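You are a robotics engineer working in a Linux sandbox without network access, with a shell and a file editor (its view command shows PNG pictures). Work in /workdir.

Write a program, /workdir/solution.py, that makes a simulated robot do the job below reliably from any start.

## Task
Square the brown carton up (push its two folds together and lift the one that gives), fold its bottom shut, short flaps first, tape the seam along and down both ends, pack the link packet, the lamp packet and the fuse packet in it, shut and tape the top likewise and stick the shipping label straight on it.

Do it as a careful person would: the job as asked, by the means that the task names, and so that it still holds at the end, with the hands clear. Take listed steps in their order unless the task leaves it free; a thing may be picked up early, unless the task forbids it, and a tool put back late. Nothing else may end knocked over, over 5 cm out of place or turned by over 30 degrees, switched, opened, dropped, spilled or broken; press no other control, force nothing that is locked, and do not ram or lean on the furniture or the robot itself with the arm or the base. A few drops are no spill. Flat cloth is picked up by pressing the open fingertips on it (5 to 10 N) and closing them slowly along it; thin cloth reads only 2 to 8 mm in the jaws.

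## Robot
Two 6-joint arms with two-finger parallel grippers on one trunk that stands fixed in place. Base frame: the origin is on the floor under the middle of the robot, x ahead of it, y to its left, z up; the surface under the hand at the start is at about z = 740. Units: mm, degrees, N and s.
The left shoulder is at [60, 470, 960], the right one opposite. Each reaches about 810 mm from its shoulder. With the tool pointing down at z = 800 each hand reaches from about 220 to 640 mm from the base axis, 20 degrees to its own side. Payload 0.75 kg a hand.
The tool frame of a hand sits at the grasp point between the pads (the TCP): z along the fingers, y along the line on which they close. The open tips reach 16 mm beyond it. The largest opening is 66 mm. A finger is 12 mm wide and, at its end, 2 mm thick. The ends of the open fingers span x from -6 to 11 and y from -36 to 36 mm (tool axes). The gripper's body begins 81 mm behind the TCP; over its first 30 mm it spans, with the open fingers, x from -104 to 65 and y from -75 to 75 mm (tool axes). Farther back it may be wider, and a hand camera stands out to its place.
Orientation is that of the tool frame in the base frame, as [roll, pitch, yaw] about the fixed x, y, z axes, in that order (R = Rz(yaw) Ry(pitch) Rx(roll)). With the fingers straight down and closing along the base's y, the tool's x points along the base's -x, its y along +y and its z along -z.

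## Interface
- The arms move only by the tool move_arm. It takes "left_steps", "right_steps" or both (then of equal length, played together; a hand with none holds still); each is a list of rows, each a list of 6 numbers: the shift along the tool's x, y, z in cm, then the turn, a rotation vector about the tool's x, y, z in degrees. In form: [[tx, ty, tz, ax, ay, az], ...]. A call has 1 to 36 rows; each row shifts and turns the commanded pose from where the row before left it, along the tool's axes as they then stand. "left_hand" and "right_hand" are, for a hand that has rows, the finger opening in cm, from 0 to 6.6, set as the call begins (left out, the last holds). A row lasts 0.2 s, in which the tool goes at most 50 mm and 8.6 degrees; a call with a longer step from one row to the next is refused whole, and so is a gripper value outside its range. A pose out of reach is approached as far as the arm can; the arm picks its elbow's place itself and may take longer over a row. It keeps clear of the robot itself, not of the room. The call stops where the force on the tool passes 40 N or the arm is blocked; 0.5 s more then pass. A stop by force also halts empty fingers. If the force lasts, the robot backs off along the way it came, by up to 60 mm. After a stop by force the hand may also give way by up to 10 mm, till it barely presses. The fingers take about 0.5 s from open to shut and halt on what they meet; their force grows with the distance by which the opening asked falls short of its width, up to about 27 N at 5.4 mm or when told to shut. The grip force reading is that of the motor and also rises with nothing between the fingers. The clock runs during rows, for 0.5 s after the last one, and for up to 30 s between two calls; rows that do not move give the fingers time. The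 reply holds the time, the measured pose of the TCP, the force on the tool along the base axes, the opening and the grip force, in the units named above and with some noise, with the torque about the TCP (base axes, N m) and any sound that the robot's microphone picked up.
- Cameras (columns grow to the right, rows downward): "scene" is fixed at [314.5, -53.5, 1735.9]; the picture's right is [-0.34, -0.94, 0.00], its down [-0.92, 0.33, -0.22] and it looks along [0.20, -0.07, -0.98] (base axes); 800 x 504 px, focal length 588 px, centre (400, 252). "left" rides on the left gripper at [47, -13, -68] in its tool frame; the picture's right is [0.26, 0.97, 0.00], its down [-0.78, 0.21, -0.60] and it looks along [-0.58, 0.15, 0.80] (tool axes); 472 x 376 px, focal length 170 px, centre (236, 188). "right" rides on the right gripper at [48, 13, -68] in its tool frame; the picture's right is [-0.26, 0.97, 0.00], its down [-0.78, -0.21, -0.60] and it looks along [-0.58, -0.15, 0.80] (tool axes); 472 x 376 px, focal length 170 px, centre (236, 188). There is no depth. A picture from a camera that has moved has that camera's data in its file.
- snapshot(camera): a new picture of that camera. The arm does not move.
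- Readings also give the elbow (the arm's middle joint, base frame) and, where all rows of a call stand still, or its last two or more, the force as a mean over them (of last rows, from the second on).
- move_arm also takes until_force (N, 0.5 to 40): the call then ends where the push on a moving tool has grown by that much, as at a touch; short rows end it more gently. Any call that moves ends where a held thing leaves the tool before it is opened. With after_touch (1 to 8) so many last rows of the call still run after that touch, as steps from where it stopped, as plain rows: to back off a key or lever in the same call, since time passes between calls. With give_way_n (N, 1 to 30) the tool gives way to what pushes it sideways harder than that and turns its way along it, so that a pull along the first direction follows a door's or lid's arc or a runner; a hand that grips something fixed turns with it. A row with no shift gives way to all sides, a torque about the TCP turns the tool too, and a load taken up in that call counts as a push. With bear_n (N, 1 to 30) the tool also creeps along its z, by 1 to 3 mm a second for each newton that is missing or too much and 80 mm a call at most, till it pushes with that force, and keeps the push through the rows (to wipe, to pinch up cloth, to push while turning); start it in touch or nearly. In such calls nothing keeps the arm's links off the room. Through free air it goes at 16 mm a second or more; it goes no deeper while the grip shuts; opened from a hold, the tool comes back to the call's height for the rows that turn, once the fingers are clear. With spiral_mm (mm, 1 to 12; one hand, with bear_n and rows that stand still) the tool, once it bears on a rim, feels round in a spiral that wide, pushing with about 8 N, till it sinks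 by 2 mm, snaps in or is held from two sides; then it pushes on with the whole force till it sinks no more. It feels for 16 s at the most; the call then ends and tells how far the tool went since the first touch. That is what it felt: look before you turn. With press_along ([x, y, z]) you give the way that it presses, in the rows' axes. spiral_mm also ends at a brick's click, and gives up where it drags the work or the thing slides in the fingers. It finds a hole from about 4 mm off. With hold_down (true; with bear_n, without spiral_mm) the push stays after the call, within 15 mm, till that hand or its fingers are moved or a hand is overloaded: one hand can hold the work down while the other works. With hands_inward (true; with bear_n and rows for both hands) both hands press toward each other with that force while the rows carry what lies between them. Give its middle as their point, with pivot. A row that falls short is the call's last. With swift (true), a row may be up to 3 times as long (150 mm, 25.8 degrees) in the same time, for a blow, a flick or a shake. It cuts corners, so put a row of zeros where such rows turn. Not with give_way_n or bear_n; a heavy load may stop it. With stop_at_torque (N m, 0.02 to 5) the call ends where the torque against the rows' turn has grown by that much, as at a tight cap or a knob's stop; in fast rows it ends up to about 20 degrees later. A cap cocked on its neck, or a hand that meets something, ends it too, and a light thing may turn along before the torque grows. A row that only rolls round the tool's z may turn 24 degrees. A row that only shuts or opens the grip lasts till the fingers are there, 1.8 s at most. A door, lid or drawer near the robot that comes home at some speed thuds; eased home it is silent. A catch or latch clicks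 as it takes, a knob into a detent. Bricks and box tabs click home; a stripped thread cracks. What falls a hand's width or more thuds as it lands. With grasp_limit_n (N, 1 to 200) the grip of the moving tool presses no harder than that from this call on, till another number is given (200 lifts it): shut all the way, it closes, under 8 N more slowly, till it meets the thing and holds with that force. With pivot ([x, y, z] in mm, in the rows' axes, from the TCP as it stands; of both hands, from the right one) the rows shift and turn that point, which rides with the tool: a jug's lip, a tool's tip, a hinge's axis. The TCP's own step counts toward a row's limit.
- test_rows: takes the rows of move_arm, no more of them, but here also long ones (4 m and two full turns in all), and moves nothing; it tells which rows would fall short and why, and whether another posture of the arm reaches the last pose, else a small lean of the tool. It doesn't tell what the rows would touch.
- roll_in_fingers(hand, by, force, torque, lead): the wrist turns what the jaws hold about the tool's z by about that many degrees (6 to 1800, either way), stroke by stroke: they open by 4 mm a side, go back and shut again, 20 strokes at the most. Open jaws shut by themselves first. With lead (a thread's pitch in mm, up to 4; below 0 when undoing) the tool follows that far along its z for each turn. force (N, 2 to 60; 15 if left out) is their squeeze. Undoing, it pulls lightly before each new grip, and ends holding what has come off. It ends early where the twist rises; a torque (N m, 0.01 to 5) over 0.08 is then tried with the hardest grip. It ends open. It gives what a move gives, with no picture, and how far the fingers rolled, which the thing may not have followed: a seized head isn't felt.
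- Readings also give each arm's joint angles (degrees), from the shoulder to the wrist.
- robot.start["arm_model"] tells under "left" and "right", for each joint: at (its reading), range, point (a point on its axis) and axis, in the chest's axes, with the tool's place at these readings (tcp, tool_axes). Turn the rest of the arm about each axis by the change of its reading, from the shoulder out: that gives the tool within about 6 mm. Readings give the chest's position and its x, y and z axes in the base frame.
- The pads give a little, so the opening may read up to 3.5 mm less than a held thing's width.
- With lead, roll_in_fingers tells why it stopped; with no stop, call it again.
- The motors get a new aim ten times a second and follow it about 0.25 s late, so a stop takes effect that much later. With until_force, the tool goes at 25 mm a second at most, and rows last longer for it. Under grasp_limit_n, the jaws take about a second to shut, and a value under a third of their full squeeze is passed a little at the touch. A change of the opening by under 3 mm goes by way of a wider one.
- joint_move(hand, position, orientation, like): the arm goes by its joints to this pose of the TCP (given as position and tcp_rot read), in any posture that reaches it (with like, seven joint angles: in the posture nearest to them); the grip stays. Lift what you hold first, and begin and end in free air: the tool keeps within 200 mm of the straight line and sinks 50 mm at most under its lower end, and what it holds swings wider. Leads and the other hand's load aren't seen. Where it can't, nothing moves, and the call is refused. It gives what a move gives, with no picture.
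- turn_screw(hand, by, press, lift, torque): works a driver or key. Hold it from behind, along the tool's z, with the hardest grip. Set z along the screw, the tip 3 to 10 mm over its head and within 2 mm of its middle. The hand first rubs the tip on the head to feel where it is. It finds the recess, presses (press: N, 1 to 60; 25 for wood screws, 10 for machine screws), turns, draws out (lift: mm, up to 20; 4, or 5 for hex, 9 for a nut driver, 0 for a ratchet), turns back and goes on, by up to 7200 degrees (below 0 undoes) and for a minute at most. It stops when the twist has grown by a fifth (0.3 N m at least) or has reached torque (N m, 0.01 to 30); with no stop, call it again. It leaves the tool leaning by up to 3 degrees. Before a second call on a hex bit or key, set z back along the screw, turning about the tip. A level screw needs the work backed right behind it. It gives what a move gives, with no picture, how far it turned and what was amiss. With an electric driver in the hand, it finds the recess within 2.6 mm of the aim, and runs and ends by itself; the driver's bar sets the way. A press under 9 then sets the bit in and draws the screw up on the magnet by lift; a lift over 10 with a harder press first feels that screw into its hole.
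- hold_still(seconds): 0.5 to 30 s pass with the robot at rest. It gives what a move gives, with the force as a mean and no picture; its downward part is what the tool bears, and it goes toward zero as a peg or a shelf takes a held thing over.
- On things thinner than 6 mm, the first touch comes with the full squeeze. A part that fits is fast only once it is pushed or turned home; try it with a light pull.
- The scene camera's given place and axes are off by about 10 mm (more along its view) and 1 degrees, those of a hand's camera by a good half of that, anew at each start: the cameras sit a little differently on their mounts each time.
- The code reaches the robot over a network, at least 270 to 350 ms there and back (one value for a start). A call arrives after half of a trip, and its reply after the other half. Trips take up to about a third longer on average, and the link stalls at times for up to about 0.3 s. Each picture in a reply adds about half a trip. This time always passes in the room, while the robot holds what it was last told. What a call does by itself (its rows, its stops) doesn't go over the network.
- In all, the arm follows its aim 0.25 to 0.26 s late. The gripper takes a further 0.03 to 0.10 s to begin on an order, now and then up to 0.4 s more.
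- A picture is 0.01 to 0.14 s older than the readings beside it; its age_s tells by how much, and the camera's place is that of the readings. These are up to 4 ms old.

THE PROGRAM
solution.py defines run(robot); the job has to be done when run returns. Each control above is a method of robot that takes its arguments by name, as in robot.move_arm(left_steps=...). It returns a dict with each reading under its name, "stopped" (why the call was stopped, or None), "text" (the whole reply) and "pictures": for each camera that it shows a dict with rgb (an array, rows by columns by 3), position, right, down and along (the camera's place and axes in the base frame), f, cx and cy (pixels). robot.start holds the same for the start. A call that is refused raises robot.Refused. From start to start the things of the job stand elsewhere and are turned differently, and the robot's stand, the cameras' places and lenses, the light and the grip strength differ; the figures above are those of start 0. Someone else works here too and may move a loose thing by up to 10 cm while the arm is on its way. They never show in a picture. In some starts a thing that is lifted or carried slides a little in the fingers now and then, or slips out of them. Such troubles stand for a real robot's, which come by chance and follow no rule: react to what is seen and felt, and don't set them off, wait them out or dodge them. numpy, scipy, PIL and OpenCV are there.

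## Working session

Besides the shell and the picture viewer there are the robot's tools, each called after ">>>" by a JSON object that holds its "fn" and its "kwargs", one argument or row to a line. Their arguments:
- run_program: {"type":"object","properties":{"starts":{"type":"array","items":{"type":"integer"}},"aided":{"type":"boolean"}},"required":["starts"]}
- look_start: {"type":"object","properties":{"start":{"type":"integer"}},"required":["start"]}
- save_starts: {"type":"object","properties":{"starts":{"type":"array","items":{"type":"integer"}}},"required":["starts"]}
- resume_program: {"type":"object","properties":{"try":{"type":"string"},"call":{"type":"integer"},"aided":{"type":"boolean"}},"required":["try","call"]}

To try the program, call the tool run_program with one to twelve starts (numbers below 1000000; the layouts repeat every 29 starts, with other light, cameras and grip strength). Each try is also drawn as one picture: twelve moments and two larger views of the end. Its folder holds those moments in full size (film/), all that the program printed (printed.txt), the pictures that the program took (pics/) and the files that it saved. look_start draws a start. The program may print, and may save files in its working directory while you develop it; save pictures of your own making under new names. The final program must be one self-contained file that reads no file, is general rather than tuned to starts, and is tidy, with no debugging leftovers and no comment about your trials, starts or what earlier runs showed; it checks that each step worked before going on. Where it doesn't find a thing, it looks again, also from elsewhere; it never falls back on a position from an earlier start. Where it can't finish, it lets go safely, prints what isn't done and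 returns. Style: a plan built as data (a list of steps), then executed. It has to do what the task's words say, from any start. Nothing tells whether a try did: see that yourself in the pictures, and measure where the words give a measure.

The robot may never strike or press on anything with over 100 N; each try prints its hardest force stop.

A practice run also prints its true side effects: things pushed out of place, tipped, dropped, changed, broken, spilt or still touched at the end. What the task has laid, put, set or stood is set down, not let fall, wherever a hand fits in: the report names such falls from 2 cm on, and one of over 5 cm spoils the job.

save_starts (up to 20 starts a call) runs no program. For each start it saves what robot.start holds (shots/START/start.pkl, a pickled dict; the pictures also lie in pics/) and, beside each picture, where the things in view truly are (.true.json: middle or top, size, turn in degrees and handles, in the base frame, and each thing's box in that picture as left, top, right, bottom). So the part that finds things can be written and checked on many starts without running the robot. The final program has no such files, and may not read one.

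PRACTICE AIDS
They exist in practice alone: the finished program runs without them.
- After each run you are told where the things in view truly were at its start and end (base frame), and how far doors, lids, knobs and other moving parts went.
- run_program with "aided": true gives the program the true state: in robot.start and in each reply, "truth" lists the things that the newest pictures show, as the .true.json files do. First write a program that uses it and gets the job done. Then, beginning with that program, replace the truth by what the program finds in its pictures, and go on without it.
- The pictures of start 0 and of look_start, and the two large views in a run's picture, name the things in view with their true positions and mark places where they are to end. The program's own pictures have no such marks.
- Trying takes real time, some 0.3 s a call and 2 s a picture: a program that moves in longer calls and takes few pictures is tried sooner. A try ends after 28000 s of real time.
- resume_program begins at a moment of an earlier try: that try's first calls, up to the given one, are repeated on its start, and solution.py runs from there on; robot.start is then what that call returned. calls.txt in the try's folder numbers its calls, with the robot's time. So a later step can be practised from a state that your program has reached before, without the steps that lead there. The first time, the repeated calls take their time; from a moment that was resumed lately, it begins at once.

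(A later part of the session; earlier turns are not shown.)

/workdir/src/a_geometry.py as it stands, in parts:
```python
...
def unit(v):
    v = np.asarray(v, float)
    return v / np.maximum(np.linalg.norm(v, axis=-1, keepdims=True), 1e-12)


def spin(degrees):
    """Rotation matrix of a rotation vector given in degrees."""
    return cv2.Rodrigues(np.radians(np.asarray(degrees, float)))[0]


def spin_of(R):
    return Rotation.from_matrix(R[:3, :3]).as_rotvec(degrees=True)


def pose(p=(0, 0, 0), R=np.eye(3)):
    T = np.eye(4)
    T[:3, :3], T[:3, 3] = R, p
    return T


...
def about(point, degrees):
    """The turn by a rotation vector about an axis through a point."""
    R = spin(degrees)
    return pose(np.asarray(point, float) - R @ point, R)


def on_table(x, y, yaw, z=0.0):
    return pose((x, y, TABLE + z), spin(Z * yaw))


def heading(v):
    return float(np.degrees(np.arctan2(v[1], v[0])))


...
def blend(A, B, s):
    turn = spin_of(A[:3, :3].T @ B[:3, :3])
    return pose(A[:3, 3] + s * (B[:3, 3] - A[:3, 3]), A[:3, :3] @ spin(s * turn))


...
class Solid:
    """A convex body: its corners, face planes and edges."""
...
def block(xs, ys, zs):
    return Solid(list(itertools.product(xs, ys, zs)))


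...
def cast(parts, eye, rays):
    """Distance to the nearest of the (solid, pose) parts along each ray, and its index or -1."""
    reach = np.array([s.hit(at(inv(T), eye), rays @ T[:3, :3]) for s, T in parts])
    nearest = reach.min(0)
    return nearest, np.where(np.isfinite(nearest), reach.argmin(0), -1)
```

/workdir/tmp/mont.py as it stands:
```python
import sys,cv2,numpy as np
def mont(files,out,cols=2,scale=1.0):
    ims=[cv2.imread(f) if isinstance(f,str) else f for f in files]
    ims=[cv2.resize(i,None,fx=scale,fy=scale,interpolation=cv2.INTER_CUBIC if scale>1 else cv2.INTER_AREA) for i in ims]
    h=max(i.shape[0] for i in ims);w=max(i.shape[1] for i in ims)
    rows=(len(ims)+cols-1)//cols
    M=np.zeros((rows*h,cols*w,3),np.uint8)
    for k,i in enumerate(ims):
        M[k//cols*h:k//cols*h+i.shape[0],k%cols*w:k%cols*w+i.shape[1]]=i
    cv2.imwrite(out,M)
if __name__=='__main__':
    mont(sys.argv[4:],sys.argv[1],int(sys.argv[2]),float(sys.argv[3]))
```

View /workdir/tmp/a.png

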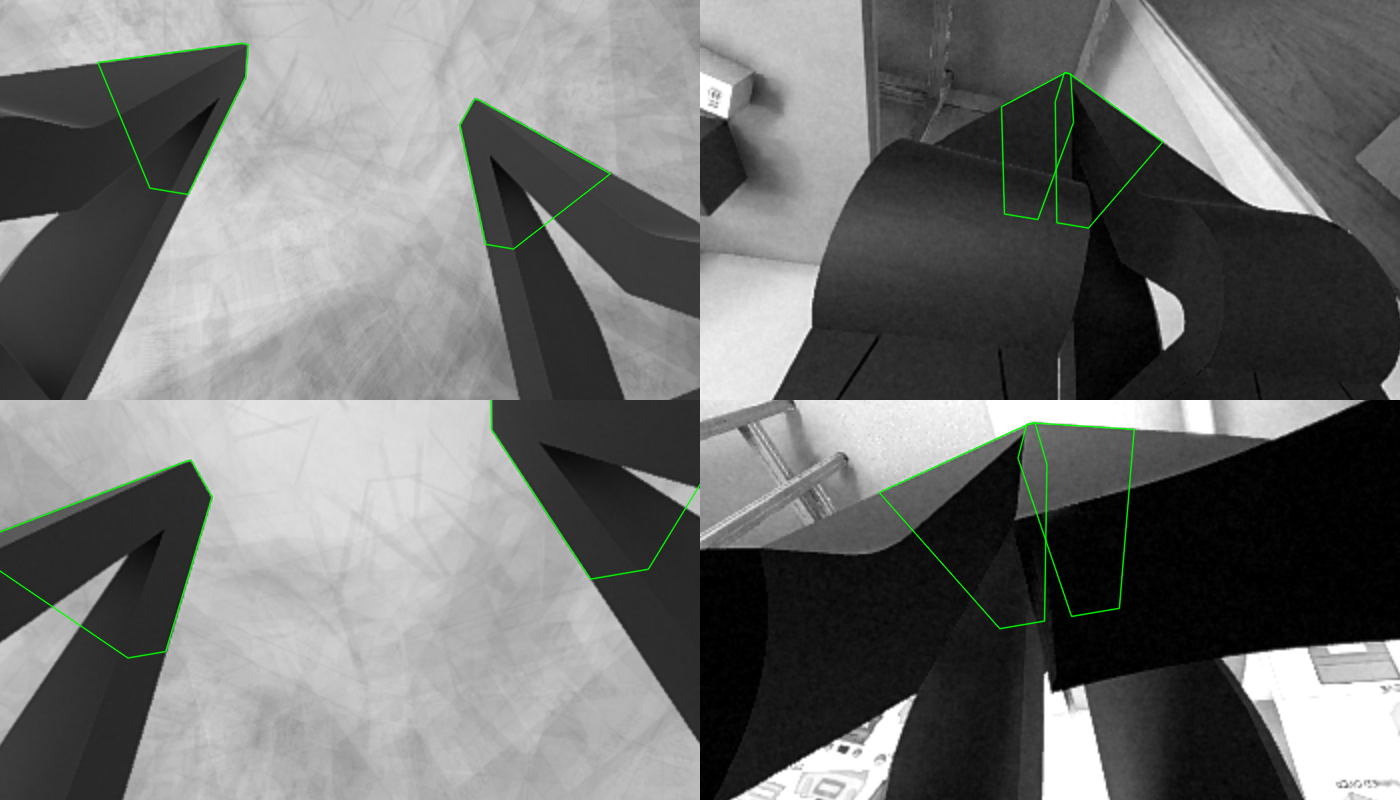

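```bash
cd /workdir; cat > src/b_arms.py <<'E'
# ---------------------------------------------------------------- arms

class Trouble(Exception):
    """A step did not work."""


JOINTS = [0, 1, 3, 4, 5, 6]
FRICTION = np.array([0.08, 0.7, 0.35, 0.15, 0.15, 0.15])      # degrees that a moving joint trails
LINK_LOADS = ((1, 0.8, (12, 0, 207)), (2, 0.79, (0, 0, 106)), (3, 0.42, (0, 0, 51)),
              (4, 0.42, (0, 0, 47)), (5, 0.6, (-8, 0, -110)))
SAG = np.array([0, 0.13, 0.15, 0.7, 0.2, 3.0])                 # degrees for each N m of weight
SAG_AT_REST = np.array([0, -0.3, -0.25, 0, 0, 0])
DOWN = aim(-Z, x=-X)
TIP = np.array([4.5, 0.0, 15.0])                               # middle of the fingertips, tool axes


def finger(opening, side):
    """The wedge that a finger's end shows to the cameras."""
    corners = [(0.35, -0.9, 13.7), (9.9, -0.9, 13.7), (0.35, 0.6, 13.7), (9.9, 0.6, 13.7),
               (-11.4, 2.25, -20), (16.6, 2.25, -20), (-11.4, 10, -20), (16.6, 15.5, -20)]
    return Solid([(x, side * (opening / 2 + y), z) for x, y, z in corners])


def tips_at(point, R, side=0.0):
    """The tool pose that puts the fingertips, or a point beside them along y, at a place."""
    return pose(np.asarray(point, float) - R @ (TIP + side * Y), R)


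class Arm:
    """One arm: its kinematics, what its readings are off by, and what it was last told."""

    def __init__(self, name, start):
        model = start["arm_model"][name]
        points = np.array(model["point"])
        upper = points[3] - points[1]
        self.name = name
        self.sign = np.sign(model["axis"][0][2])
        self.shoulder = points[1] + np.round(start["chest position"])
        self.upper = np.linalg.norm(upper)
        self.fore = np.linalg.norm(points[5] - points[3])
        self.hand = np.linalg.norm(model["tcp"] - points[5])
        ahead = spin(Z * self.sign * model["at"][0]) @ X
        self.crook = np.degrees(np.arctan2(upper @ ahead, upper[2])) - model["at"][1]
        self.limits = np.array(model["range"])[JOINTS]
        self.axes = np.array([Z * self.sign, Y, Y, Z * self.sign, Y, Z * self.sign])
        self.links = np.array([self.shoulder, 0 * Z, spin(Y * self.crook) @ Z * self.upper,
                               Z * (self.fore - 100), Z * 100, Z * self.hand])
        self.base, self.offset = np.eye(4), np.zeros(6)
        self.lean, self.trim = np.zeros(6), np.zeros(6)
        self.read(start)
        self.goal, self.told = self.q.copy(), self.frames(self.q)[-1]
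        picture = start["pictures"][name]
        self.given_mount = inv(self.told) @ camera_pose(picture)
        self.mount = self.given_mount

    def read(self, reply):
        turn = Rotation.from_euler("xyz", reply[self.name + "_tcp_rot"], degrees=True)
        tool = pose(reply[self.name + "_position"], turn.as_matrix())
        coarse = np.array(reply[self.name + "_joint angles"])[JOINTS]
        self.q = self.refine(tool, coarse)
        self.opening = reply[self.name + "_gripper_width"]
        self.force = np.array(reply[self.name + "_ft_force"])

    def frames(self, q):
        T, frames = np.eye(4), []
        for link, axis, angle in zip(self.links, self.axes, q):
            T = T @ pose(link, spin(axis * angle))
            frames.append(T)
        return frames

    def jacobian(self, q):
        """Tool shift in mm and turn in degrees for one degree of each joint."""
        frames = self.frames(q)
        axes = np.array([F[:3, :3] @ a for F, a in zip(frames, self.axes)])
        levers = np.array([frames[-1][:3, 3] - F[:3, 3] for F in frames])
        return np.vstack([np.radians(np.cross(axes, levers)).T, axes.T])

    def refine(self, tool, q):
        """Joint readings near q that give this tool reading."""
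        for _ in range(3):
            now, J = self.frames(q)[-1], self.jacobian(q)
            miss = np.r_[tool[:3, 3] - now[:3, 3], spin_of(tool[:3, :3] @ now[:3, :3].T)]
            q = q + np.linalg.solve(J.T @ J + 0.3 * np.eye(6), J.T @ miss)
        return q

    def place(self, q):
        """Where the tool truly is at these joint readings."""
        return self.base @ self.frames(q + self.offset)[-1]

    @property
    def now(self):
        return self.place(self.q)

    @property
    def aimed(self):
        return self.place(self.goal)

    def postures(self, tool):
        """All joint readings, elbow up, that truly put the tool there."""
        T = inv(self.base) @ tool
        wrist = T[:3, 3] - self.hand * T[:3, 2] - self.shoulder
        bend = (wrist @ wrist - self.upper ** 2 - self.fore ** 2) / (2 * self.upper * self.fore)
        if abs(bend) > 1:
            return []
        bend = np.arccos(bend)
        lift = np.arctan2(np.hypot(*wrist[:2]), wrist[2]) - np.arctan2(
            self.fore * np.sin(bend), self.upper + self.fore * np.cos(bend))
        lift, bend, swing = np.degrees(lift), np.degrees(bend), heading(wrist)
        R = (spin(Z * swing) @ spin(Y * (lift + bend))).T @ T[:3, :3]
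        found = []
        for way in (1, -1):
            roll, pitch = heading(way * R[:, 2]), way * np.degrees(np.arccos(np.clip(R[2, 2], -1, 1)))
            twist = heading(((spin(Z * roll) @ spin(Y * pitch)).T @ R)[:, 0])
            q = np.array([swing * self.sign, lift - self.crook, bend + self.crook,
                          roll * self.sign, pitch, twist * self.sign]) - self.offset
            if (q > self.limits[:, 0] + 2).all() and (q < self.limits[:, 1] - 2).all() and q[2] > 20:
                found.append(q)
        return found

    def solve(self, tool, near):
        found = self.postures(tool)
        if not found:
            raise Trouble(f"the {self.name} hand cannot reach {tool[:3, 3].round()}")
        return min(found, key=lambda q: abs(q - near).sum())

    def sag(self, q):
        frames, torque = self.frames(q), np.zeros(6)
        for link, mass, centre in LINK_LOADS:
            point = at(frames[link], centre)
            for j, F in enumerate(frames[:link + 1]):
                lever, axis = point - F[:3, 3], F[:3, :3] @ self.axes[j]
                torque[j] += 0.00981 * mass * (lever[0] * axis[1] - lever[1] * axis[0])
        return SAG * torque + SAG_AT_REST

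    def order(self, q):
        """The pose to command so that the soft joints arrive at q."""
        step = q - self.goal
        self.lean = np.clip(np.where(abs(step) < 1e-3, 0.7, 1.0) * self.lean + step / 0.25, -1, 1)
        self.goal = q
        return self.frames(q - self.sag(q) + FRICTION * self.lean + self.trim)[-1]


class Body:
    """Both arms, moved by true tool poses."""

    def __init__(self, robot):
        self.robot = robot
        self.arms = {name: Arm(name, robot.start) for name in HANDS}
        self.left, self.right = self.arms["left"], self.arms["right"]

    def take(self, reply):
        for arm in self.arms.values():
            arm.read(reply)
        return reply["stopped"]

    def wait(self, seconds=0.5):
        self.take(self.robot.hold_still(seconds=seconds))

    def jump(self, name, tool, like=np.array([0, 0, 0, 0, 60, 0])):
        """Go through free air by the joints."""
        arm = self.arms[name]
        q = arm.solve(tool, like)
        arm.trim = np.zeros(6)
        arm.told = arm.order(q)
        angles = Rotation.from_matrix(arm.told[:3, :3]).as_euler("xyz", degrees=True)
        stopped = self.take(self.robot.joint_move(
            hand=name, position=arm.told[:3, 3].tolist(), orientation=angles.tolist(),
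            like=np.insert(q, 2, 0).tolist()))
        if stopped:
            raise Trouble(f"the {name} arm was stopped: {stopped}")

    def move(self, left=None, right=None, speed=140.0, turn=28.0, rest=0, **options):
        """Move along straight lines through tool poses; both hands keep in step."""
        ways = {name: [self.arms[name].aimed] + list(np.reshape(way, (-1, 4, 4)))
                for name, way in zip(HANDS, (left, right)) if way is not None}
        legs = max(map(len, ways.values()))
        ways = {name: way + way[-1:] * (legs - len(way)) for name, way in ways.items()}
        track = {name: [self.arms[name].goal] for name in ways}
        for i in range(1, legs):
            spans = [np.divide(gap(way[i - 1], way[i]), (speed, turn)) for way in ways.values()]
            rows = max(1, int(np.ceil(np.max(spans) / 0.2 - 1e-6)))
            for name, way in ways.items():
                for k in range(1, rows + 1):
                    q = self.arms[name].solve(blend(way[i - 1], way[i], k / rows), track[name][-1])
                    if abs(q - track[name][-1]).max() > 60:
                        raise Trouble(f"the {name} wrist would have to flip")
                    track[name].append(q)
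        self.play({name: qs[1:] + qs[-1:] * rest for name, qs in track.items()}, **options)

    def play(self, track, **options):
        """Send joint goals, one for each row."""
        count = len(next(iter(track.values())))
        for part in np.array_split(np.arange(count), -(-count // 36)):
            rows = {}
            for name, qs in track.items():
                arm, steps = self.arms[name], []
                for i in part:
                    told = arm.order(qs[i])
                    step, arm.told = inv(arm.told) @ told, told
                    steps.append(np.r_[step[:3, 3] / 10, spin_of(step)])
                rows[name + "_steps"] = np.array(steps)
            longest = max((np.linalg.norm(r.reshape(-1, 2, 3), axis=2) / (4.95, 8.5)).max() for r in rows.values())
            extra = {"swift": True} if longest > 1 else {}
            stopped = self.take(self.robot.move_arm(**{k: r.tolist() for k, r in rows.items()}, **options, **extra))
            if stopped:
                for name in track:
                    arm = self.arms[name]
                    arm.goal, arm.told, arm.lean = arm.q.copy(), arm.frames(arm.q)[-1], np.zeros(6)
                raise Trouble(f"a move was stopped: {stopped}")

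    def grip(self, rows=3, limit=None, **openings):
        """Set finger openings, in mm."""
        options = {name + "_hand": width / 10 for name, width in openings.items()}
        if limit:
            options["grasp_limit_n"] = limit
        self.play({name: [self.arms[name].goal] * rows for name in openings}, **options)

    def settle(self, *names, within=1.5, tries=2):
        """Trim the commands of hands in free air till they stand where they were sent."""
        for _ in range(tries):
            late = [self.arms[n] for n in names
                    if np.max(np.divide(gap(self.arms[n].now, self.arms[n].aimed), (1, 0.5))) > within]
            if not late:
                return
            for arm in late:
                miss = arm.goal - arm.q
                arm.trim = arm.trim + 0.8 * miss
                arm.lean = np.where(abs(miss) > 0.1, np.sign(miss), arm.lean) / 0.7
            self.play({arm.name: [arm.goal] for arm in late})


E
cat > src/c_vision.py <<'E'
# ---------------------------------------------------------------- seeing

# Colours as (log red/green, log blue/green), less those of the blue table.
COLOURS = {"table": (0.0, 0.0), "grey": (0.2, -0.21), "card": (0.42, -0.6), "tape": (0.6, -0.85),
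           "fuse": (0.71, -0.77), "lamp": (0.39, -1.52), "link": (0.65, 0.23), "red": (1.16, -0.29)}
SPREAD = {"table": 0.15, "grey": 0.12, "card": 0.2, "tape": 0.2,
          "fuse": 0.22, "lamp": 0.55, "link": 0.3, "red": 0.4}


def camera_pose(picture):
    return pose(picture["position"], aim(picture["along"], x=np.array(picture["right"])))


def sample(image, pixels):
    pixels = np.clip(np.nan_to_num(pixels, nan=-9), -9, 9999).astype(np.float32)
    return cv2.remap(image, pixels[..., 0], pixels[..., 1], cv2.INTER_LINEAR, borderMode=cv2.BORDER_CONSTANT)


class View:
    """A picture, its camera, and what colour each pixel has."""

    def __init__(self, name, picture, balance=None):
        self.name = name
        self.rgb = picture["rgb"].astype(np.float32)
        self.f, self.centre = picture["f"], np.array([picture["cx"], picture["cy"]]) - 0.5
        self.size = np.array(self.rgb.shape[1::-1])
        self.given = self.camera = camera_pose(picture)
        self.q, self.blockers, self.maps = None, [], {}
        log = np.log(cv2.GaussianBlur(self.rgb, (0, 0), 0.7) + 4)
        tone = np.dstack([log[..., 0] - log[..., 1], log[..., 2] - log[..., 1], log.max(2)])
        self.balance = np.array([-0.16, 0.15, 4.65]) if balance is None else balance
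        for spread in (0.16, 0.08, 0.05):
            blue = (np.linalg.norm(tone[..., :2] - self.balance[:2], axis=2) < spread) & (tone[..., 2] > 3.9)
            if blue.sum() > 3000:
                self.balance = np.median(tone[blue], 0)
        self.tone = (tone - self.balance).astype(np.float32)

    def shows(self, kinds):
        """For each pixel, from 0 to 1, how much it looks like any of the kinds named."""
        if kinds not in self.maps:
            light = self.tone[..., 2]
            if " " in kinds:
                value = np.max([self.shows(kind) for kind in kinds.split()], 0)
            elif kinds == "white":
                value = self.shows("grey") * np.clip((light - 0.1) / 0.15, 0, 1)
            elif kinds == "dark":
                value = np.clip((-light - 0.35) / 0.2, 0, 1) * (1 - self.shows("table card tape link"))
            else:
                off = np.linalg.norm(self.tone[..., :2] - np.float32(COLOURS[kinds]), axis=2)
                value = np.clip(2.5 - 2 * off / SPREAD[kinds], 0, 1) * np.clip((light + 1.7) / 0.3, 0, 1)
            self.maps[kinds] = value.astype(np.float32)
        return self.maps[kinds]

    def project(self, points, camera=None):
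        p = at(inv(self.camera if camera is None else camera), points)
        return p[..., :2] / np.maximum(p[..., 2:], 1e-3) * self.f + self.centre

    def rays(self, pixels):
        flat = np.column_stack([(pixels - self.centre) / self.f, np.ones(len(pixels))])
        return unit(flat) @ self.camera[:3, :3].T

    def holds(self, pixels, margin=3):
        return ((pixels > margin) & (pixels < self.size - 1 - margin)).all(-1)

    def outline(self, parts, spacing=5.0):
        """Points on the outline of the parts: part index, place on it, pixel and outward normal."""
        eye, rows = self.camera[:3, 3], [np.zeros((0, 13))]
        for i, (solid, T) in enumerate(parts):
            for a, b in solid.outline(at(inv(T), eye)):
                n = max(1, int(np.linalg.norm(b - a) / spacing))
                local = a + (b - a) * ((np.arange(n) + 0.5) / n)[:, None]
                inner = local + 0.01 * (solid.points.mean(0) - local)
                rows.append(np.column_stack([np.full(n, i), local, at(T, local),
                                             at(T, local + unit(b - a)), at(T, inner)]))
        rows = np.vstack(rows)
        rows = rows[self.holds(self.project(rows[:, 4:7]))]
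        pixel, onward, inner = (self.project(rows[:, k:k + 3]) for k in (4, 7, 10))
        normal = unit(onward - pixel)[:, ::-1] * (1, -1)
        normal *= -np.sign(((inner - pixel) * normal).sum(1))[:, None]
        clear = np.ones(len(rows), bool)
        for out in (0.3, 3.0):
            clear &= cast(parts, eye, self.rays(pixel + out * normal))[1] < 0
        if self.blockers:
            away = np.linalg.norm(rows[:, 4:7] - eye, axis=1)
            for out in (-4.0, 4.0):
                clear &= cast(self.blockers, eye, self.rays(pixel + out * normal))[0] > away
        return rows[clear, 0].astype(int), rows[clear, 1:4], pixel[clear], normal[clear]

    def marks(self, parts, inside, outside, reach, spacing=5.0):
        """Where the outline is really seen, within reach pixels: like outline, with the share found."""
        index, local, pixel, normal = self.outline(parts, spacing)
        if not len(index):
            return index, local, pixel, normal, 0
        along = np.arange(-reach - 4, reach + 4.1, 0.5)
        line = pixel[:, None] + along[None, :, None] * normal[:, None]
        own = sample(self.shows(inside), line)
        other = sample(self.shows(outside) if outside else 1 - self.shows(inside), line)
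        k = np.arange(8, len(along) - 8)
        step = np.mean([other[:, k + j] - other[:, k - j] for j in range(1, 7)], 0)
        score = np.minimum(step, np.max([own[:, k - j] for j in range(3, 9)], 0)) - 0.15 * abs(along[k]) / reach
        shift, found = along[k[score.argmax(1)]], score.max(1) > 0.45
        for _ in range(2):
            strip = sample(self.rgb, pixel[:, None] + (shift[:, None] + np.arange(-2.5, 2.6, 0.5))[..., None] * normal[:, None])
            if inside != "white":
                strip = strip - strip.mean(2, keepdims=True)
            change = strip[:, -1:] - strip[:, :1]
            share = ((strip - strip[:, :1]) * change).sum(2) / ((change ** 2).sum(2) + 1e-3)
            shift = shift + np.clip(2.75 - 0.5 * share.sum(1), -1, 1)
        seen = pixel + shift[:, None] * normal
        found &= self.holds(seen)
        return index[found], local[found], seen[found], normal[found], len(found)


def misses(view, poses, marks, camera=None):
    """Pixels by which the marked outline points miss where they were seen."""
    index, local, seen, normal, _ = marks
    T = np.asarray(poses)[index]
    points = np.einsum("nij,nj->ni", T[:, :3, :3], local) + T[:, :3, 3]
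    return ((view.project(points, camera) - seen) * normal).sum(1)


def robust(residual, x, scale, rounds=4):
    """Gauss-Newton steps on pixel misses that heed outliers little; x is in units of its spread."""
    for _ in range(rounds):
        miss = residual(x)
        J = np.column_stack([(residual(x + 1e-3 * e) - miss) * 1e3 for e in np.eye(len(x))])
        weight = 0.15 / scale ** 2 / (1 + (miss / scale) ** 2)
        x = x - np.linalg.solve(J.T @ (J * weight[:, None]) + np.eye(len(x)), J.T @ (weight * miss) + x)
    return x


def fit(views, build, guess, spread, inside, outside="table", reaches=(14, 8, 4, 3)):
    """Fit a model's numbers to its outline; gives them and the share of the outline that agrees."""
    guess, spread = np.asarray(guess, float), np.asarray(spread, float)
    x = np.zeros(len(guess))
    for reach in reaches:
        marks = [view.marks(build(guess + x * spread), inside, outside, reach) for view in views]

        def residual(x, marks=marks):
            poses = [T for _, T in build(guess + x * spread)]
            return np.concatenate([misses(view, poses, m) for view, m in zip(views, marks)])
        x = robust(residual, x, reach / 4, 3)
    return guess + x * spread, (abs(residual(x)) < 1.5).sum() / max(20, sum(m[-1] for m in marks))


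def search(views, kinds, height, shape, yaws, area=((200, 800), (-750, 400)), against="table"):
    """The place and turn on the table at which a flat shape, given as polygons, fits a colour best."""
    cell = 4.0
    xs, ys = np.arange(*area[0], cell), np.arange(*area[1], cell)
    grid = np.stack(np.broadcast_arrays(xs[None, :], ys[:, None], TABLE + height), -1)
    votes = np.array([sample(v.shows(kinds) - v.shows(against), v.project(grid)) for v in views])
    evidence = (votes.sum(0) / np.maximum(abs(votes).sum(0), 1)).astype(np.float32)
    half = int(max(np.linalg.norm(p, axis=1).max() for p in shape) / cell) + 5
    best = (-np.inf, None)
    for yaw in yaws:
        stamp = np.zeros((2 * half + 1, 2 * half + 1), np.float32)
        for polygon in shape:
            cv2.fillPoly(stamp, [np.int32((polygon @ spin(Z * yaw)[:2, :2].T / cell + half) * 16)], 1, shift=4)
        rim = cv2.dilate(stamp, np.ones((7, 7))) - stamp
        score = cv2.filter2D(evidence, -1, 0.6 * stamp / stamp.sum() - 0.4 * rim / rim.sum(),
                             borderType=cv2.BORDER_CONSTANT)
        row, column = np.unravel_index(score.argmax(), score.shape)
        if score[row, column] > best[0]:
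            best = (score[row, column], np.array([xs[column], ys[row], yaw]))
    return best[1], best[0]


def oblong(xs, ys):
    return np.array([(xs[0], ys[0]), (xs[1], ys[0]), (xs[1], ys[1]), (xs[0], ys[1])], float)


E
cat > src/d_things.py <<'E'
# ---------------------------------------------------------------- the things

LONG, WIDE, CARD, FLAP = 200.0, 140.0, 3.5, 71.5     # the carton's inner size, board and flaps
WALLS = (("front", LONG, 48.0), ("right", WIDE, 44.0), ("back", LONG, 48.0), ("left", WIDE, 44.0))
WALL_SOLIDS = [block((0, length), (-half, half), (-CARD, 0)) for _, length, half in WALLS]
FLAP_SOLIDS = {end: [block((3, length - 3), (0, end * FLAP), (-CARD, 0)) for _, length, _ in WALLS]
               for end in (-1, 1)}
FLAT_SKEW = 2.2
FLAT_SHAPE = [oblong((-100, 240), (-119, 119))]
PACKETS = {"link": (50.0, 110.0, 35.0), "lamp": (52.0, 85.0, 38.0), "fuse": (45.0, 85.0, 30.0)}
PACKET_SOLIDS = {name: block((-w / 2, w / 2), (-l / 2, l / 2), (0, h)) for name, (w, l, h) in PACKETS.items()}
TABLE_SOLID = block((0, 1000), (-1000, 0), (-0.01, 0))


def carton_parts(T, skew=FLAT_SKEW, bottom=(0, 0, 0, 0), top=(0, 0, 0, 0)):
    """Walls, bottom flaps and top flaps. T lies on the front wall's outer face, y toward the top."""
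    hinge, walls = T @ pose((-LONG / 2, 0, CARD)), []
    for (_, length, _), bend in zip(WALLS, (skew, 180 - skew) * 2):
        walls.append(hinge)
        hinge = hinge @ pose(X * length, spin(-Y * bend))
    parts = list(zip(WALL_SOLIDS, walls))
    for end, angles in ((-1, bottom), (1, top)):
        parts += [(solid, wall @ pose(Y * end * half, spin(X * end * angle)))
                  for solid, wall, (_, _, half), angle in zip(FLAP_SOLIDS[end], walls, WALLS, angles)]
    return parts


FLAT_PARTS = carton_parts(np.eye(4))


def flat_parts(place):
    T = on_table(*place)
    return [(solid, T @ part) for solid, part in FLAT_PARTS]


def find_flat(views):
    return search(views, "card", 10, FLAT_SHAPE, np.arange(-175, 5, 5))


def find_packet(views, name, area=((200, 760), (-330, 420))):
    width, length, height = PACKETS[name]
    shape = [oblong((-width / 2, width / 2), (-length / 2, length / 2))]
    return search(views, name, height, shape, np.arange(-90, 90, 7.5), area, "table card")


E
cat > src/e_calibrate.py <<'E'
# ---------------------------------------------------------------- calibration

ARM_SPREAD = np.array([1.2, 0.5, 0.5, 3, 2, 3, 4, 4, 2, 0.3, 0.3, 0.7, 0.7, 1.0, 0.3, 0.3, 0.3])
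SCENE_SPREAD = np.array([8, 8, 20, 0.8, 0.8, 0.8])
FINGERS_SEEN = np.array([0, 15, 80.0])      # about where a hand camera sees its own fingers


def mount_from_fingers(arm, views):
    """Where a hand's camera sits, from the outline of its own open fingers."""
    light = np.mean([np.minimum(view.rgb.max(2), 140) for view in views], 0).astype(np.float32)
    view = View(arm.name, {"rgb": views[0].rgb, "f": views[0].f, "cx": views[0].centre[0] + 0.5,
                           "cy": views[0].centre[1] + 0.5, "position": arm.given_mount[:3, 3],
                           "along": arm.given_mount[:3, 2], "right": arm.given_mount[:3, 0]})
    _, points, _, normal = view.outline([(finger(arm.opening, side), np.eye(4)) for side in (1, -1)], 1.5)
    points, normal = points[points[:, 2] > -19], normal[points[:, 2] > -19]
    shift = np.zeros(3)
    for step, count, width in ((1.5, 12, 4.0), (0.5, 5, 2.0), (0.15, 5, 1.0)):
        span = step * np.arange(-count, count + 1)
        shifts = shift + np.array(list(itertools.product(span, span, 2 * span)))
        seen = at(inv(arm.given_mount), points)[None] - shifts[:, None]
        pixels = seen[..., :2] / seen[..., 2:] * view.f + view.centre
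        contrast = sample(light, pixels + width * normal) - sample(light, pixels - width * normal)
        shift = shifts[(contrast * view.holds(pixels, 5)).sum(1).argmax()]
    return arm.given_mount @ pose(shift)


def calibrate(body, views):
    """Fit the joint offsets and camera places to the carton, the packets and the table's edges.

    Gives the scene camera's pose, the places found and, for each view, the share that agrees.
    """
    mounts = {name: mount_from_fingers(arm, [v for v in views if v.name == name])
              for name, arm in body.arms.items()}
    things = {"carton": (flat_parts, find_flat(views)[0], "card", "table", 8)}
    for name, solid in PACKET_SOLIDS.items():
        place, score = find_packet(views, name)
        if score > 0.2:
            things[name] = (lambda p, solid=solid: [(solid, on_table(*p))], place, name, "table", 8)
    corner = search(views, "table", 0, [oblong((0, 400), (-800, 0))], np.arange(-12, 13, 2),
                    ((100, 700), (-560, 560)), "grey")[0]
    things["table"] = (lambda p: [(TABLE_SOLID, on_table(*p))], corner, "table", "grey", 25)

    def unpack(x):
        for k, (name, arm) in enumerate(body.arms.items()):
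            v = x[17 * k:17 * k + 17] * ARM_SPREAD
            arm.offset = v[:6]
            arm.base = pose(v[6:9]) @ about(arm.shoulder, (v[9], v[10], 0))
            arm.mount = mounts[name] @ pose(v[11:14]) @ about(FINGERS_SEEN, v[14:17])
        shift = x[34:40] * SCENE_SPREAD
        for view in views:
            arm = body.arms.get(view.name)
            view.camera = arm.place(view.q) @ arm.mount if arm else view.given @ pose(shift[:3], spin(shift[3:]))
        return {name: thing[1] + x[40 + 3 * k:43 + 3 * k] * (30, 30, 8)
                for k, (name, thing) in enumerate(things.items())}

    x = np.zeros(40 + 3 * len(things))
    for reach in (30, 24, 16, 10, 6, 4, 3):
        places = unpack(x)
        marks = {name: [view.marks(build(places[name]), inside, outside, reach, spacing) for view in views]
                 for name, (build, _, inside, outside, spacing) in things.items()}

        def residual(x, marks=marks):
            poses = {name: np.array([T for _, T in things[name][0](p)]) for name, p in unpack(x).items()}
            return np.concatenate([misses(view, poses[name], m)
                                   for name in things for view, m in zip(views, marks[name]) if len(m[0])])
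        x = robust(residual, x, reach / 6, 3)
    places = unpack(x)
    poses = [T for _, T in flat_parts(places["carton"])]
    shares = [((abs(misses(view, poses, m)) < 1).sum() + 5) / (m[-1] + 5) for view, m in zip(views, marks["carton"])]
    return places, np.array(shares)


E
cat > dev/lib.py <<'E'
import os,glob,pickle,time,sys,json
os.environ.setdefault('OMP_NUM_THREADS','1')
for _f in sorted(glob.glob('/workdir/src/*.py')): exec(compile(open(_f).read(),_f,'exec'))
np.set_printoptions(precision=1, suppress=True, linewidth=200)
sys.path.append('/workdir/tmp')
from mont import mont
def draw(view,parts=(),s=1.0,col=(0,255,0),im=None):
    if im is None: im=cv2.resize(cv2.cvtColor(np.uint8(view.rgb),cv2.COLOR_RGB2BGR),None,fx=s,fy=s,interpolation=cv2.INTER_CUBIC)
    if len(parts):
        for p in view.outline(parts,4)[2]: cv2.circle(im,tuple(np.int32((p+.5)*s*16-8)),12,col,-1,cv2.LINE_AA,4)
    return im
E
cat > tmp/cal.py <<'E'
import sys;sys.path.append('dev')
from lib import *
np.set_printoptions(precision=2)
for s in (8,0,6):
    st,log,shots=pickle.load(open(f'runs/004_start{s}/data.pkl','rb')); res=[]
    print([(t['name'][:4],t['centre'][:2],t['yaw']) for t in st['truth'] if t['name']=='brown carton' or 'packet' in t['name']])
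    for sel in (slice(1,-2),slice(1,-2,3),slice(2,-2,4)):
        class R: start=st
        b=Body(R); V=[]
        for h,c,r,_ in shots[:1]+shots[sel]:
            v=View(h,c)
            if h in HANDS: a=b.arms[h]; a.read(r); v.q=a.refine(v.given@inv(a.given_mount),a.q)
            V.append(v)
        t=time.time(); pl,sh=calibrate(b,V); print(len(V),round(time.time()-t),{k:v.round(1).tolist() for k,v in pl.items()},sh.min(),np.median(sh))
        if not res:
            for a in b.arms.values(): print(a.offset,at(a.base,a.shoulder)-a.shoulder,spin_of(a.base),(inv(a.given_mount)@a.mount)[:3,3])
            print('bal',[np.std([v.balance for v in V if v.name==h],0) for h in HANDS]); print(np.median([np.median(sample(v.tone,v.project(at(on_table(*pl['carton']),[[(x,y,10) for x in range(-80,220,10) for y in range(-100,100,10)]]))) [0],0) for v in V],0))
        o=[]
        for a in b.arms.values():
            for q in ([50,45,60,0,70,50],[30,20,100,0,60,-30],[60,40,90,20,0,0]): o.append((inv(on_table(*pl['carton']))@a.place(np.array(q)))[:3,3])
        res.append(np.array(o))
    print((res[1]-res[0]).ravel().round(1),(res[2]-res[0]).ravel().round(1),sep='\n')
E
python3 tmp/cal.py
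```

```text
[('brow', [470.0, -190.0], -90.0), ('link', [356.0, 18.0], 134.0), ('lamp', [530.0, 101.0], 161.0), ('fuse', [353.0, 155.0], -119.0)]
47 13 {'carton': [470.8, -189.7, -90.1], 'link': [356.4, 19.0, -45.6], 'lamp': [531.1, 102.1, -19.2], 'fuse': [350.7, 154.0, 19.2], 'table': [296.2, 203.5, -0.1]} 0.550561797752809 0.8726114649681529
[ 0.34 -0.   -0.28 -0.92 -0.37  1.17] [-0.22 -0.33 -0.69] [-0.01  0.17  0.  ] [-2.67 -0.21 -4.2 ]
[-0.36 -0.27  0.34  0.97 -1.19  3.53] [-0.99  0.11  0.54] [-0.19 -0.12  0.  ] [-2.58 -3.85  0.59]
bal [array([0.  , 0.  , 0.06], dtype=float32), array([0.  , 0.  , 0.04], dtype=float32)]
[ 0.4  -0.51  0.04]
17 5 {'carton': [472.0, -189.0, -90.0], 'link': [357.5, 19.5, -45.6], 'lamp': [511.1, 92.8, 70.8], 'fuse': [354.8, 156.4, 60.8], 'table': [296.6, 276.3, 0.0]} 0.7666666666666667 0.8924050632911392
13 4 {'carton': [471.6, -189.7, -90.0], 'link': [356.8, 18.7, -45.4], 'lamp': [531.4, 102.0, -19.2], 'fuse': [353.8, 155.7, 60.9], 'table': [295.6, 275.3, 0.1]} 0.8307692307692308 0.8913043478260869
[-0.2 -0.2  0.3 -0.3 -0.1  0.5 -0.4 -0.2  0.4 -0.  -0.5 -0.3 -0.  -0.2 -0.4  0.1 -0.6 -0.3]
[-0.4  0.1  0.6 -0.4  0.5  0.7 -0.8 -0.   0.6 -0.3  0.3 -0.7 -0.4  0.4 -0.5 -0.9  0.4 -0.6]
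[('brow', [471.0, -169.0], -73.0), ('link', [359.0, 21.0], 165.0), ('lamp', [522.0, 42.0], -70.0), ('fuse', [448.0, 192.0], 75.0)]
47 12 {'carton': [476.4, -169.6, -73.1], 'link': [363.9, 21.0, -15.2], 'lamp': [527.3, 42.0, -70.3], 'fuse': [432.0, 374.0, 7.5], 'table': [300.1, 198.8, 0.1]} 0.3711340206185567 0.86
[ 0.61  0.19  0.45 -2.11 -2.13 -2.09] [-0.63 -0.98  2.08] [ 0.17 -0.26  0.  ] [ 0.9   2.24 -8.38]
[ 1.02  0.06 -0.01 -2.8  -1.43 -0.73] [-0.34  1.3   1.08] [-0.29 -0.13  0.  ] [-2.8   0.62 -1.09]
bal [array([0.  , 0.  , 0.05], dtype=float32), array([0.01, 0.  , 0.05], dtype=float32)]
[ 0.4  -0.51  0.08]
17 5 {'carton': [476.0, -167.2, -73.0], 'link': [363.2, 23.0, -15.0], 'lamp': [526.7, 44.2, -70.1], 'fuse': [451.3, 194.7, -104.4], 'table': [298.2, 275.9, 0.2]} 0.625 0.8533333333333334
13 4 {'carton': [476.0, -169.4, -73.0], 'link': [363.3, 21.3, -15.4], 'lamp': [526.9, 42.4, -70.2], 'fuse': [451.8, 192.4, 75.4], 'table': [298.7, 273.5, 0.2]} 0.8125 0.8875
[ 0.3  0.3 -0.2  0.3  0.5 -0.4  0.1  0.1 -0.1  0.5 -0.6 -0.1  0.6  0.1 -0.2  0.7 -0.8 -0.2]
[-0.3  0.  -0.1 -0.1  0.8  0.1 -0.7  0.1 -0.1  0.1  0.1 -0.3  0.2  0.7 -0.6 -0.6 -0.  -0.1]
[('brow', [420.0, -140.0], -90.0), ('link', [428.0, 64.0], -68.0), ('lamp', [398.0, 224.0], -66.0), ('fuse', [302.0, 61.0], -161.0)]
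47 12 {'carton': [418.1, -141.9, -90.1], 'link': [426.7, 62.5, -68.2], 'lamp': [444.0, 374.0, 0.0], 'fuse': [300.1, 59.6, 19.4], 'table': [456.5, 224.5, 7.8]} 0.4264705882352941 0.8466257668711656
[ 0.05  0.08  0.06  0.09 -0.03  1.68] [ 0.88 -1.87 -0.32] [ 0.14 -0.15  0.  ] [2.21 1.51 4.42]
[ 1.25 -0.03  0.36 -4.29 -0.16 -1.41] [-0.29  2.98  1.39] [-0.4  -0.26  0.  ] [ 2.53  8.   20.21]
bal [array([0.  , 0.  , 0.05], dtype=float32), array([0.  , 0.  , 0.07], dtype=float32)]
[ 0.4  -0.51  0.08]
17 4 {'carton': [417.9, -141.5, -90.1], 'link': [426.4, 62.9, -68.2], 'lamp': [448.0, 374.0, 0.0], 'fuse': [299.7, 59.9, 19.4], 'table': [243.5, 326.0, -0.0]} 0.71 0.84
13 4 {'carton': [417.8, -143.1, -90.2], 'link': [426.7, 61.2, -68.6], 'lamp': [496.0, 374.0, 0.0], 'fuse': [336.0, 238.0, 15.0], 'table': [244.6, 250.2, -0.2]} 0.75 0.8758169934640523
[-0.6  0.2  0.5 -0.6  0.   0.3 -0.4  0.2  0.5  0.4  0.3  0.1  0.5 -0.  -0.3  0.4  0.5  0.4]
[-1.1 -0.4  1.  -1.1 -0.9  0.9 -0.9 -0.3  1.2  0.1  0.7 -0.4  0.1  0.5 -0.4  0.1  0.7 -0.3]
```

```bash
cd /workdir; sed -i 's/"card": (0.42, -0.6)/"card": (0.4, -0.52)/; s/"card": 0.2, "tape"/"card": 0.18, "tape"/' src/c_vision.py
cat > tmp/greedy.py <<'E'
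import sys;sys.path.append('dev')
from lib import *
st=pickle.load(open('shots/8/start.pkl','rb')); rng=np.random.default_rng(0)
for h in HANDS:
    a=Arm(h,st); v=View(h,st['pictures'][h]); C=[]
    def tool(x,q):
        u=x*ARM_SPREAD; return pose(u[6:9])@about(a.shoulder,(u[9],u[10],0))@a.frames(q+u[:6])[-1], a.given_mount@pose(u[11:14])@about(FINGERS_SEEN,u[14:17])
    while len(C)<300:
        p=rng.uniform([300,-100 if h=='left' else -480,900],[520,220 if h=='left' else 0,1000]).round(-1); tilt=rng.choice([0,15,30,45]); az=rng.choice(np.arange(-180,180,15)); yaw=rng.choice(np.arange(-135,136,15))
        R=spin(spin(Z*az)@-Y*tilt)@spin(Z*yaw)@DOWN; T=pose(p,R)
        try: q=a.solve(T,np.array([0,0,0,0,60,0]))
        except Trouble: continue
        if abs(q[3])>75 or abs(q[5])>130 or q[2]<32 or q[4]>112 or q[4]<15 or at(T,[0,0,-200])[0]<200: continue
        v.camera=T@a.given_mount; v.blockers=[(Solid([(x,s*y,z) for x,y,z in [(0,32,14),(10,32,14),(5,34,14),(-20,35,-60),(28,35,-55),(28,58,-55),(-20,58,-60)]]),T) for s in (1,-1)]
        Hs=[]
        for pl in ((380,-140,-90),(520,-235,-85),(400,-210,-55)):
            parts=flat_parts(pl); m=v.outline(parts,8)+(0,)
            if len(m[0])<60: break
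            P=[T for _,T in parts]; J=np.array([misses(v,P,m,np.matmul(*tool(e*1e-3,q)))*1e3 for e in np.eye(17)]).T; Hs.append(J.T@J*.3)
        else: C.append((p,tilt,az,yaw,q,np.array(Hs)))
    W=np.vstack([np.array([(tool(e*1e-3,q)[0]-tool(0*e,q)[0])[:3,3]*1e3 for e in np.eye(17)]).T for q in np.array([[50,45,60,0,70,50],[30,20,100,0,60,-30],[60,50,70,20,20,0],[10,20,110,0,45,10],[40,0,110,60,-30,0]])])
    H=np.array([np.eye(17)]*3); S=[]
    for k in range(6):
        c=min(C,key=lambda c:sum(np.trace(W@np.linalg.solve(x,W.T)) for x in H+c[5])); H=H+c[5]; S.append(c)
    print(h,[np.sqrt(np.trace(W@np.linalg.solve(x,W.T))/5) for x in H])
    for c in sorted(S,key=lambda c:c[4][5]): print(tuple(int(x) for x in [*c[0],*c[1:4]]),c[4])
E
python3 tmp/greedy.py
```

```text
left [np.float64(1.2771959692793304), np.float64(1.658235512122704), np.float64(1.4882501083684725)]
(430, 150, 920, 45, -135, -135) [  25.1   38.8   69.7   41.7   90.2 -116.9]
(440, 70, 940, 45, -60, -60) [ 41.9  18.7 100.   36.4  21.7 -47.4]
(400, -30, 900, 30, -60, -90) [ 55.   35.2  73.9   3.8  41.1 -37.3]
(340, 210, 930, 45, -60, 135) [ 33.3  -7.2 137.4  67.5  20.1 109.2]
(500, -30, 910, 45, -90, 90) [ 39.2  51.5  47.9  41.3  56.2 113. ]
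(310, -100, 930, 30, -60, 45) [ 67.5  37.3  64.1  -5.   48.9 114.8]
right [np.float64(1.201119392591071), np.float64(1.103664616296737), np.float64(1.1333520242855604)]
(460, -470, 970, 30, -105, 120) [  12.8   17.9   88.5  -26.3   88.9 -103.1]
(330, -260, 920, 30, -15, 45) [ 53.7  -2.7 127.1 -37.3  50.2  31.7]
(420, -20, 920, 30, -30, 30) [ 61.3  50.8  41.2 -30.   88.9  32.1]
(460, -370, 920, 30, 60, -105) [  2.2   6.9 114.8  35.3  47.   85.2]
(390, -40, 910, 15, 150, -45) [47.2 44.5 51.2 14.6 87.8 91.2]
(420, -200, 910, 30, 165, -90) [ 28.1  37.1  68.4  20.1  96.9 116.6]
```

```bash
cd /workdir; mkdir -p ck; cat > src/f_bench.py <<'E'
# ---------------------------------------------------------------- the bench

def tilted(tilt, toward, yaw):
    """Tool axes: fingers down, turned by yaw, then leant so that they point toward a heading."""
    return spin(spin(Z * toward) @ -Y * tilt) @ spin(Z * yaw) @ DOWN


PARK = {"left": pose((330, 380, 1020), DOWN), "right": pose((330, -560, 1020), DOWN)}
SURVEY = {"left": ((430, 150, 920, 45, -135, -135), (440, 70, 940, 45, -60, -60), (400, -30, 900, 30, -60, -90),
                   (340, 210, 930, 45, -60, 135), (500, -30, 910, 45, -90, 90), (310, -100, 930, 30, -60, 45)),
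          "right": ((460, -470, 970, 30, -105, 120), (330, -260, 920, 30, -15, 45), (420, -20, 920, 30, -30, 30),
                    (460, -370, 920, 30, 60, -105), (390, -40, 910, 15, 150, -45), (420, -200, 910, 30, 165, -90))}
HAND_SOLIDS = [block((-22, 30), (-75, 75), (-112, -81)), block((-30, 30), (-30, 30), (-225, -110)),
               block((-130, -62), (-32, 32), (-165, -105)), block((36, 66), (-26, 26), (-95, -62))]


def whole_finger(opening, side):
    corners = [(0, -1, 14), (10, -1, 14), (0, 1, 14), (10, 1, 14), (-22, 4, -55), (30, 4, -55),
               (-22, 24, -55), (30, 24, -55), (-20, 4, -81), (20, 4, -81), (-20, 22, -81), (20, 22, -81)]
    return Solid([(x, side * (opening / 2 + y), z) for x, y, z in corners])


class Bench(Body):
    """The robot with its cameras, and what it knows of the table."""

    def __init__(self, robot):
        super().__init__(robot)
        self.balance, self.scene, self.places = {}, None, {}

    def look(self, name):
        view = View(name, self.robot.snapshot(camera=name)["pictures"][name], self.balance.get(name))
        self.balance[name] = view.balance
        if name in HANDS:
            arm = self.arms[name]
            arm.q = view.q = arm.refine(view.given @ inv(arm.given_mount), arm.q)
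            view.camera = arm.now @ arm.mount
        elif self.scene is not None:
            view.camera = self.scene
        if self.scene is not None:
            for arm in self.arms.values():
                solids = [whole_finger(arm.opening, side) for side in (1, -1)]
                view.blockers += [(solid, arm.now) for solid in solids + HAND_SOLIDS * (arm.name != name)]
        return view

    def survey(self):
        """Look at the table from many places and calibrate arms and cameras on it."""
        for name in HANDS:
            self.jump(name, PARK[name])
        views = [self.look(name) for name in ("scene",) + HANDS]
        for name in HANDS:
            for stand in SURVEY[name]:
                self.jump(name, pose(stand[:3], tilted(*stand[3:])))
                views.append(self.look(name))
            self.jump(name, PARK[name])
        self.places, shares = calibrate(self, views)
        self.scene = views[0].camera
        print(self.places, shares)


E
cat >> dev/lib.py <<'E'
class Proxy:
    def __init__(s,robot,n=0): s._r=robot; s.n=n; s.start=robot.start; s.last=robot.start; s.Refused=robot.Refused; s.truth={}; s.note(robot.start)
    def note(s,r):
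        if 'truth' in r: s.truth={t['name'].replace('brown carton ',''):t for t in r['truth']}
        for l in r.get('text','').split('\n'):
            if l and not l.startswith(('left_','right_','time_s','chest','taken')) and 'joints allow' not in l: print(f'  [{s.n}]',l[:200])
    def __getattr__(s,k):
        def f(**kw):
            s.n+=1; r=getattr(s._r,k)(**kw); s.note(r)
            if 'time_s' in r: s.last=r
            return r
        return f
def sig(r): return np.r_[r['time_s'],r['left_joint angles'],r['right_joint angles']]
def check(b,name,wait=True):
    if wait: b.wait(0.5)
    p=b.robot; d={k:v for k,v in b.__dict__.items() if k!='robot'}
    pickle.dump((sig(p.last),p.n,d),open(f'ck_{name}.pkl','wb')); print(f'CK {name} call {p.n} t {p.last["time_s"]}')
def begin(robot,cls=None):
    cls=cls or globals().get('Job',Bench); p=Proxy(robot)
    if robot.start['time_s']>0:
        best=None
        for f in sorted(glob.glob('/workdir/runs/*/ck_*.pkl'),key=os.path.getmtime)[::-1][:600]:
            try: s,n,d=pickle.load(open(f,'rb'))
            except Exception: continue
            e=abs(s-sig(robot.start)).sum()
            if best is None or e<best[0]: best=(e,f,n,d)
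            if e<.01: break
        b=cls.__new__(cls); b.__dict__.update(best[3]); b.robot=p; p.n=best[2]; b.resumed=best[1].split('ck_')[-1][:-4]; print('resumed',best[1][13:],round(best[0],1))
        return b
    b=cls(p); b.resumed=None; return b
def cached_survey(b):
    f='/workdir/ck/cal_%s.pkl'%'_'.join(str(x) for x in b.robot.start['pictures']['scene']['position'])
    if os.path.exists(f):
        A,b.scene,b.places,b.balance=pickle.load(open(f,'rb'))
        for h in HANDS: a=b.arms[h]; a.base,a.offset,a.mount,a.given_mount=A[h]; b.jump(h,PARK[h])
    else:
        b.survey(); pickle.dump(({h:(a.base,a.offset,a.mount,a.given_mount) for h,a in b.arms.items()},b.scene,b.places,b.balance),open(f,'wb'))
def tr(b):
    T=b.robot.truth; o=''
    for n,t in T.items():
        if 'now' in t: o+=f" {''.join(w[0] for w in n.split()[:2])}={t['now']:.0f}"
        elif n in('brown carton','red tape gun'): o+=f" {n.split()[-1]}={np.array(t['centre'],int)} y{t['yaw']:.0f} t{t['tilt']}"
    return o
def st(b,h):
    a=b.arms[h]; return f"{h[0]}: tip {at(a.now,TIP)} err {at(a.now,TIP)-at(a.aimed,TIP)} dq {a.q-a.goal} F {a.force} w {a.opening}"
FILM=[]
def shot(b,name='scene',centre=(430,-170,800),size=520,parts=(),tag='',px=380):
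    v=b.look(name); im=draw(v,parts)
    if name=='scene':
        c=v.project(np.array(centre,float)); r=size/2*v.f/np.linalg.norm(v.camera[:3,3]-centre); s=px/(2*r)
        im=cv2.warpAffine(im,np.array([[s,0,px/2-s*c[0]],[0,s,px*.4-s*c[1]]]),(px,int(px*.8)),flags=cv2.INTER_CUBIC)
    else: im=cv2.resize(im[::-1,::-1],(px,int(px*.8)),interpolation=cv2.INTER_AREA)
    im=np.uint8(255*(im/255.)**.75); cv2.putText(im,f'{b.robot.n} {tag}',(3,14),0,.45,(0,255,255),1)
    FILM.append(im); mont(FILM,'m.png',4); return v
E
cat > solution.py <<'E'
import sys; sys.path.insert(0,'/workdir/dev')
from lib import *
def run(robot):
    b=begin(robot); cached_survey(b)
    T=on_table(*b.places['carton']); R=T[:3,:3]
    def hand(x,z,tilt,way): # way=+1: pointing +X
        Rt=tilted(tilt,0 if way>0 else 180,0 if way>0 else 180); return T@pose(np.array([x,0,z])-Rt@[5,0,15],Rt)
    b.jump('left',hand(-125,80,50,1)); b.jump('right',hand(265,80,25,-1))
    b.move(left=hand(-115,14,50,1),right=hand(256,12,25,-1)); print(st(b,'left'),st(b,'right'),sep='\n'); b.settle('left','right')
    for z in (10,6,3,0,-3):
        b.move(left=hand(-115,z+4,50,1),right=hand(256,z+2,25,-1),rest=1); print(z,st(b,'left'),st(b,'right'))
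    b.move(left=hand(-104,4,50,1),right=hand(246,3,25,-1),speed=30); shot(b); shot(b,'left'); shot(b,'right'); b.look('scene')
    check(b,'a')
    def arc(th,press):
        x=100+140*np.cos(np.radians(th))+3.5*np.sin(np.radians(th)); z=3.5+140*np.sin(np.radians(th))
        tilt=np.interp(th,[0,30,90,150],[25,25,0,-15]); d=np.interp(th,[0,15,50],[4,4,22])
        Rt=tilted(tilt,180,180); p=np.array([x,0,z]); p=p+press*unit(np.array([-100,0,0])-p)
        return T@pose(p-Rt@[-d*.33,0,15-d],Rt)
    for p in (4,10,16): b.move(right=arc(2.2,p),speed=20,rest=1); print(p,st(b,'left'),st(b,'right'),tr(b))
    for th,p in ((6,16),(12,14),(20,10),(35,4),(60,0),(90,0)):
        b.move(right=arc(th,p),speed=40,rest=1); print(th,st(b,'right'),tr(b))
        if th in(12,35,90): shot(b)
    check(b,'b')
    for th in (90,110,130):
        b.move(right=[arc(t,0) for t in range(90,th+1,10)],speed=50); shot(b); print(th,st(b,'right'),tr(b))
        b.move(right=[arc(t,0) for t in range(th,59,-10)],speed=60); shot(b); print('back',tr(b))
        b.move(right=[arc(t,0) for t in range(60,90,10)],speed=60)
E
```

```text
(no output)
```

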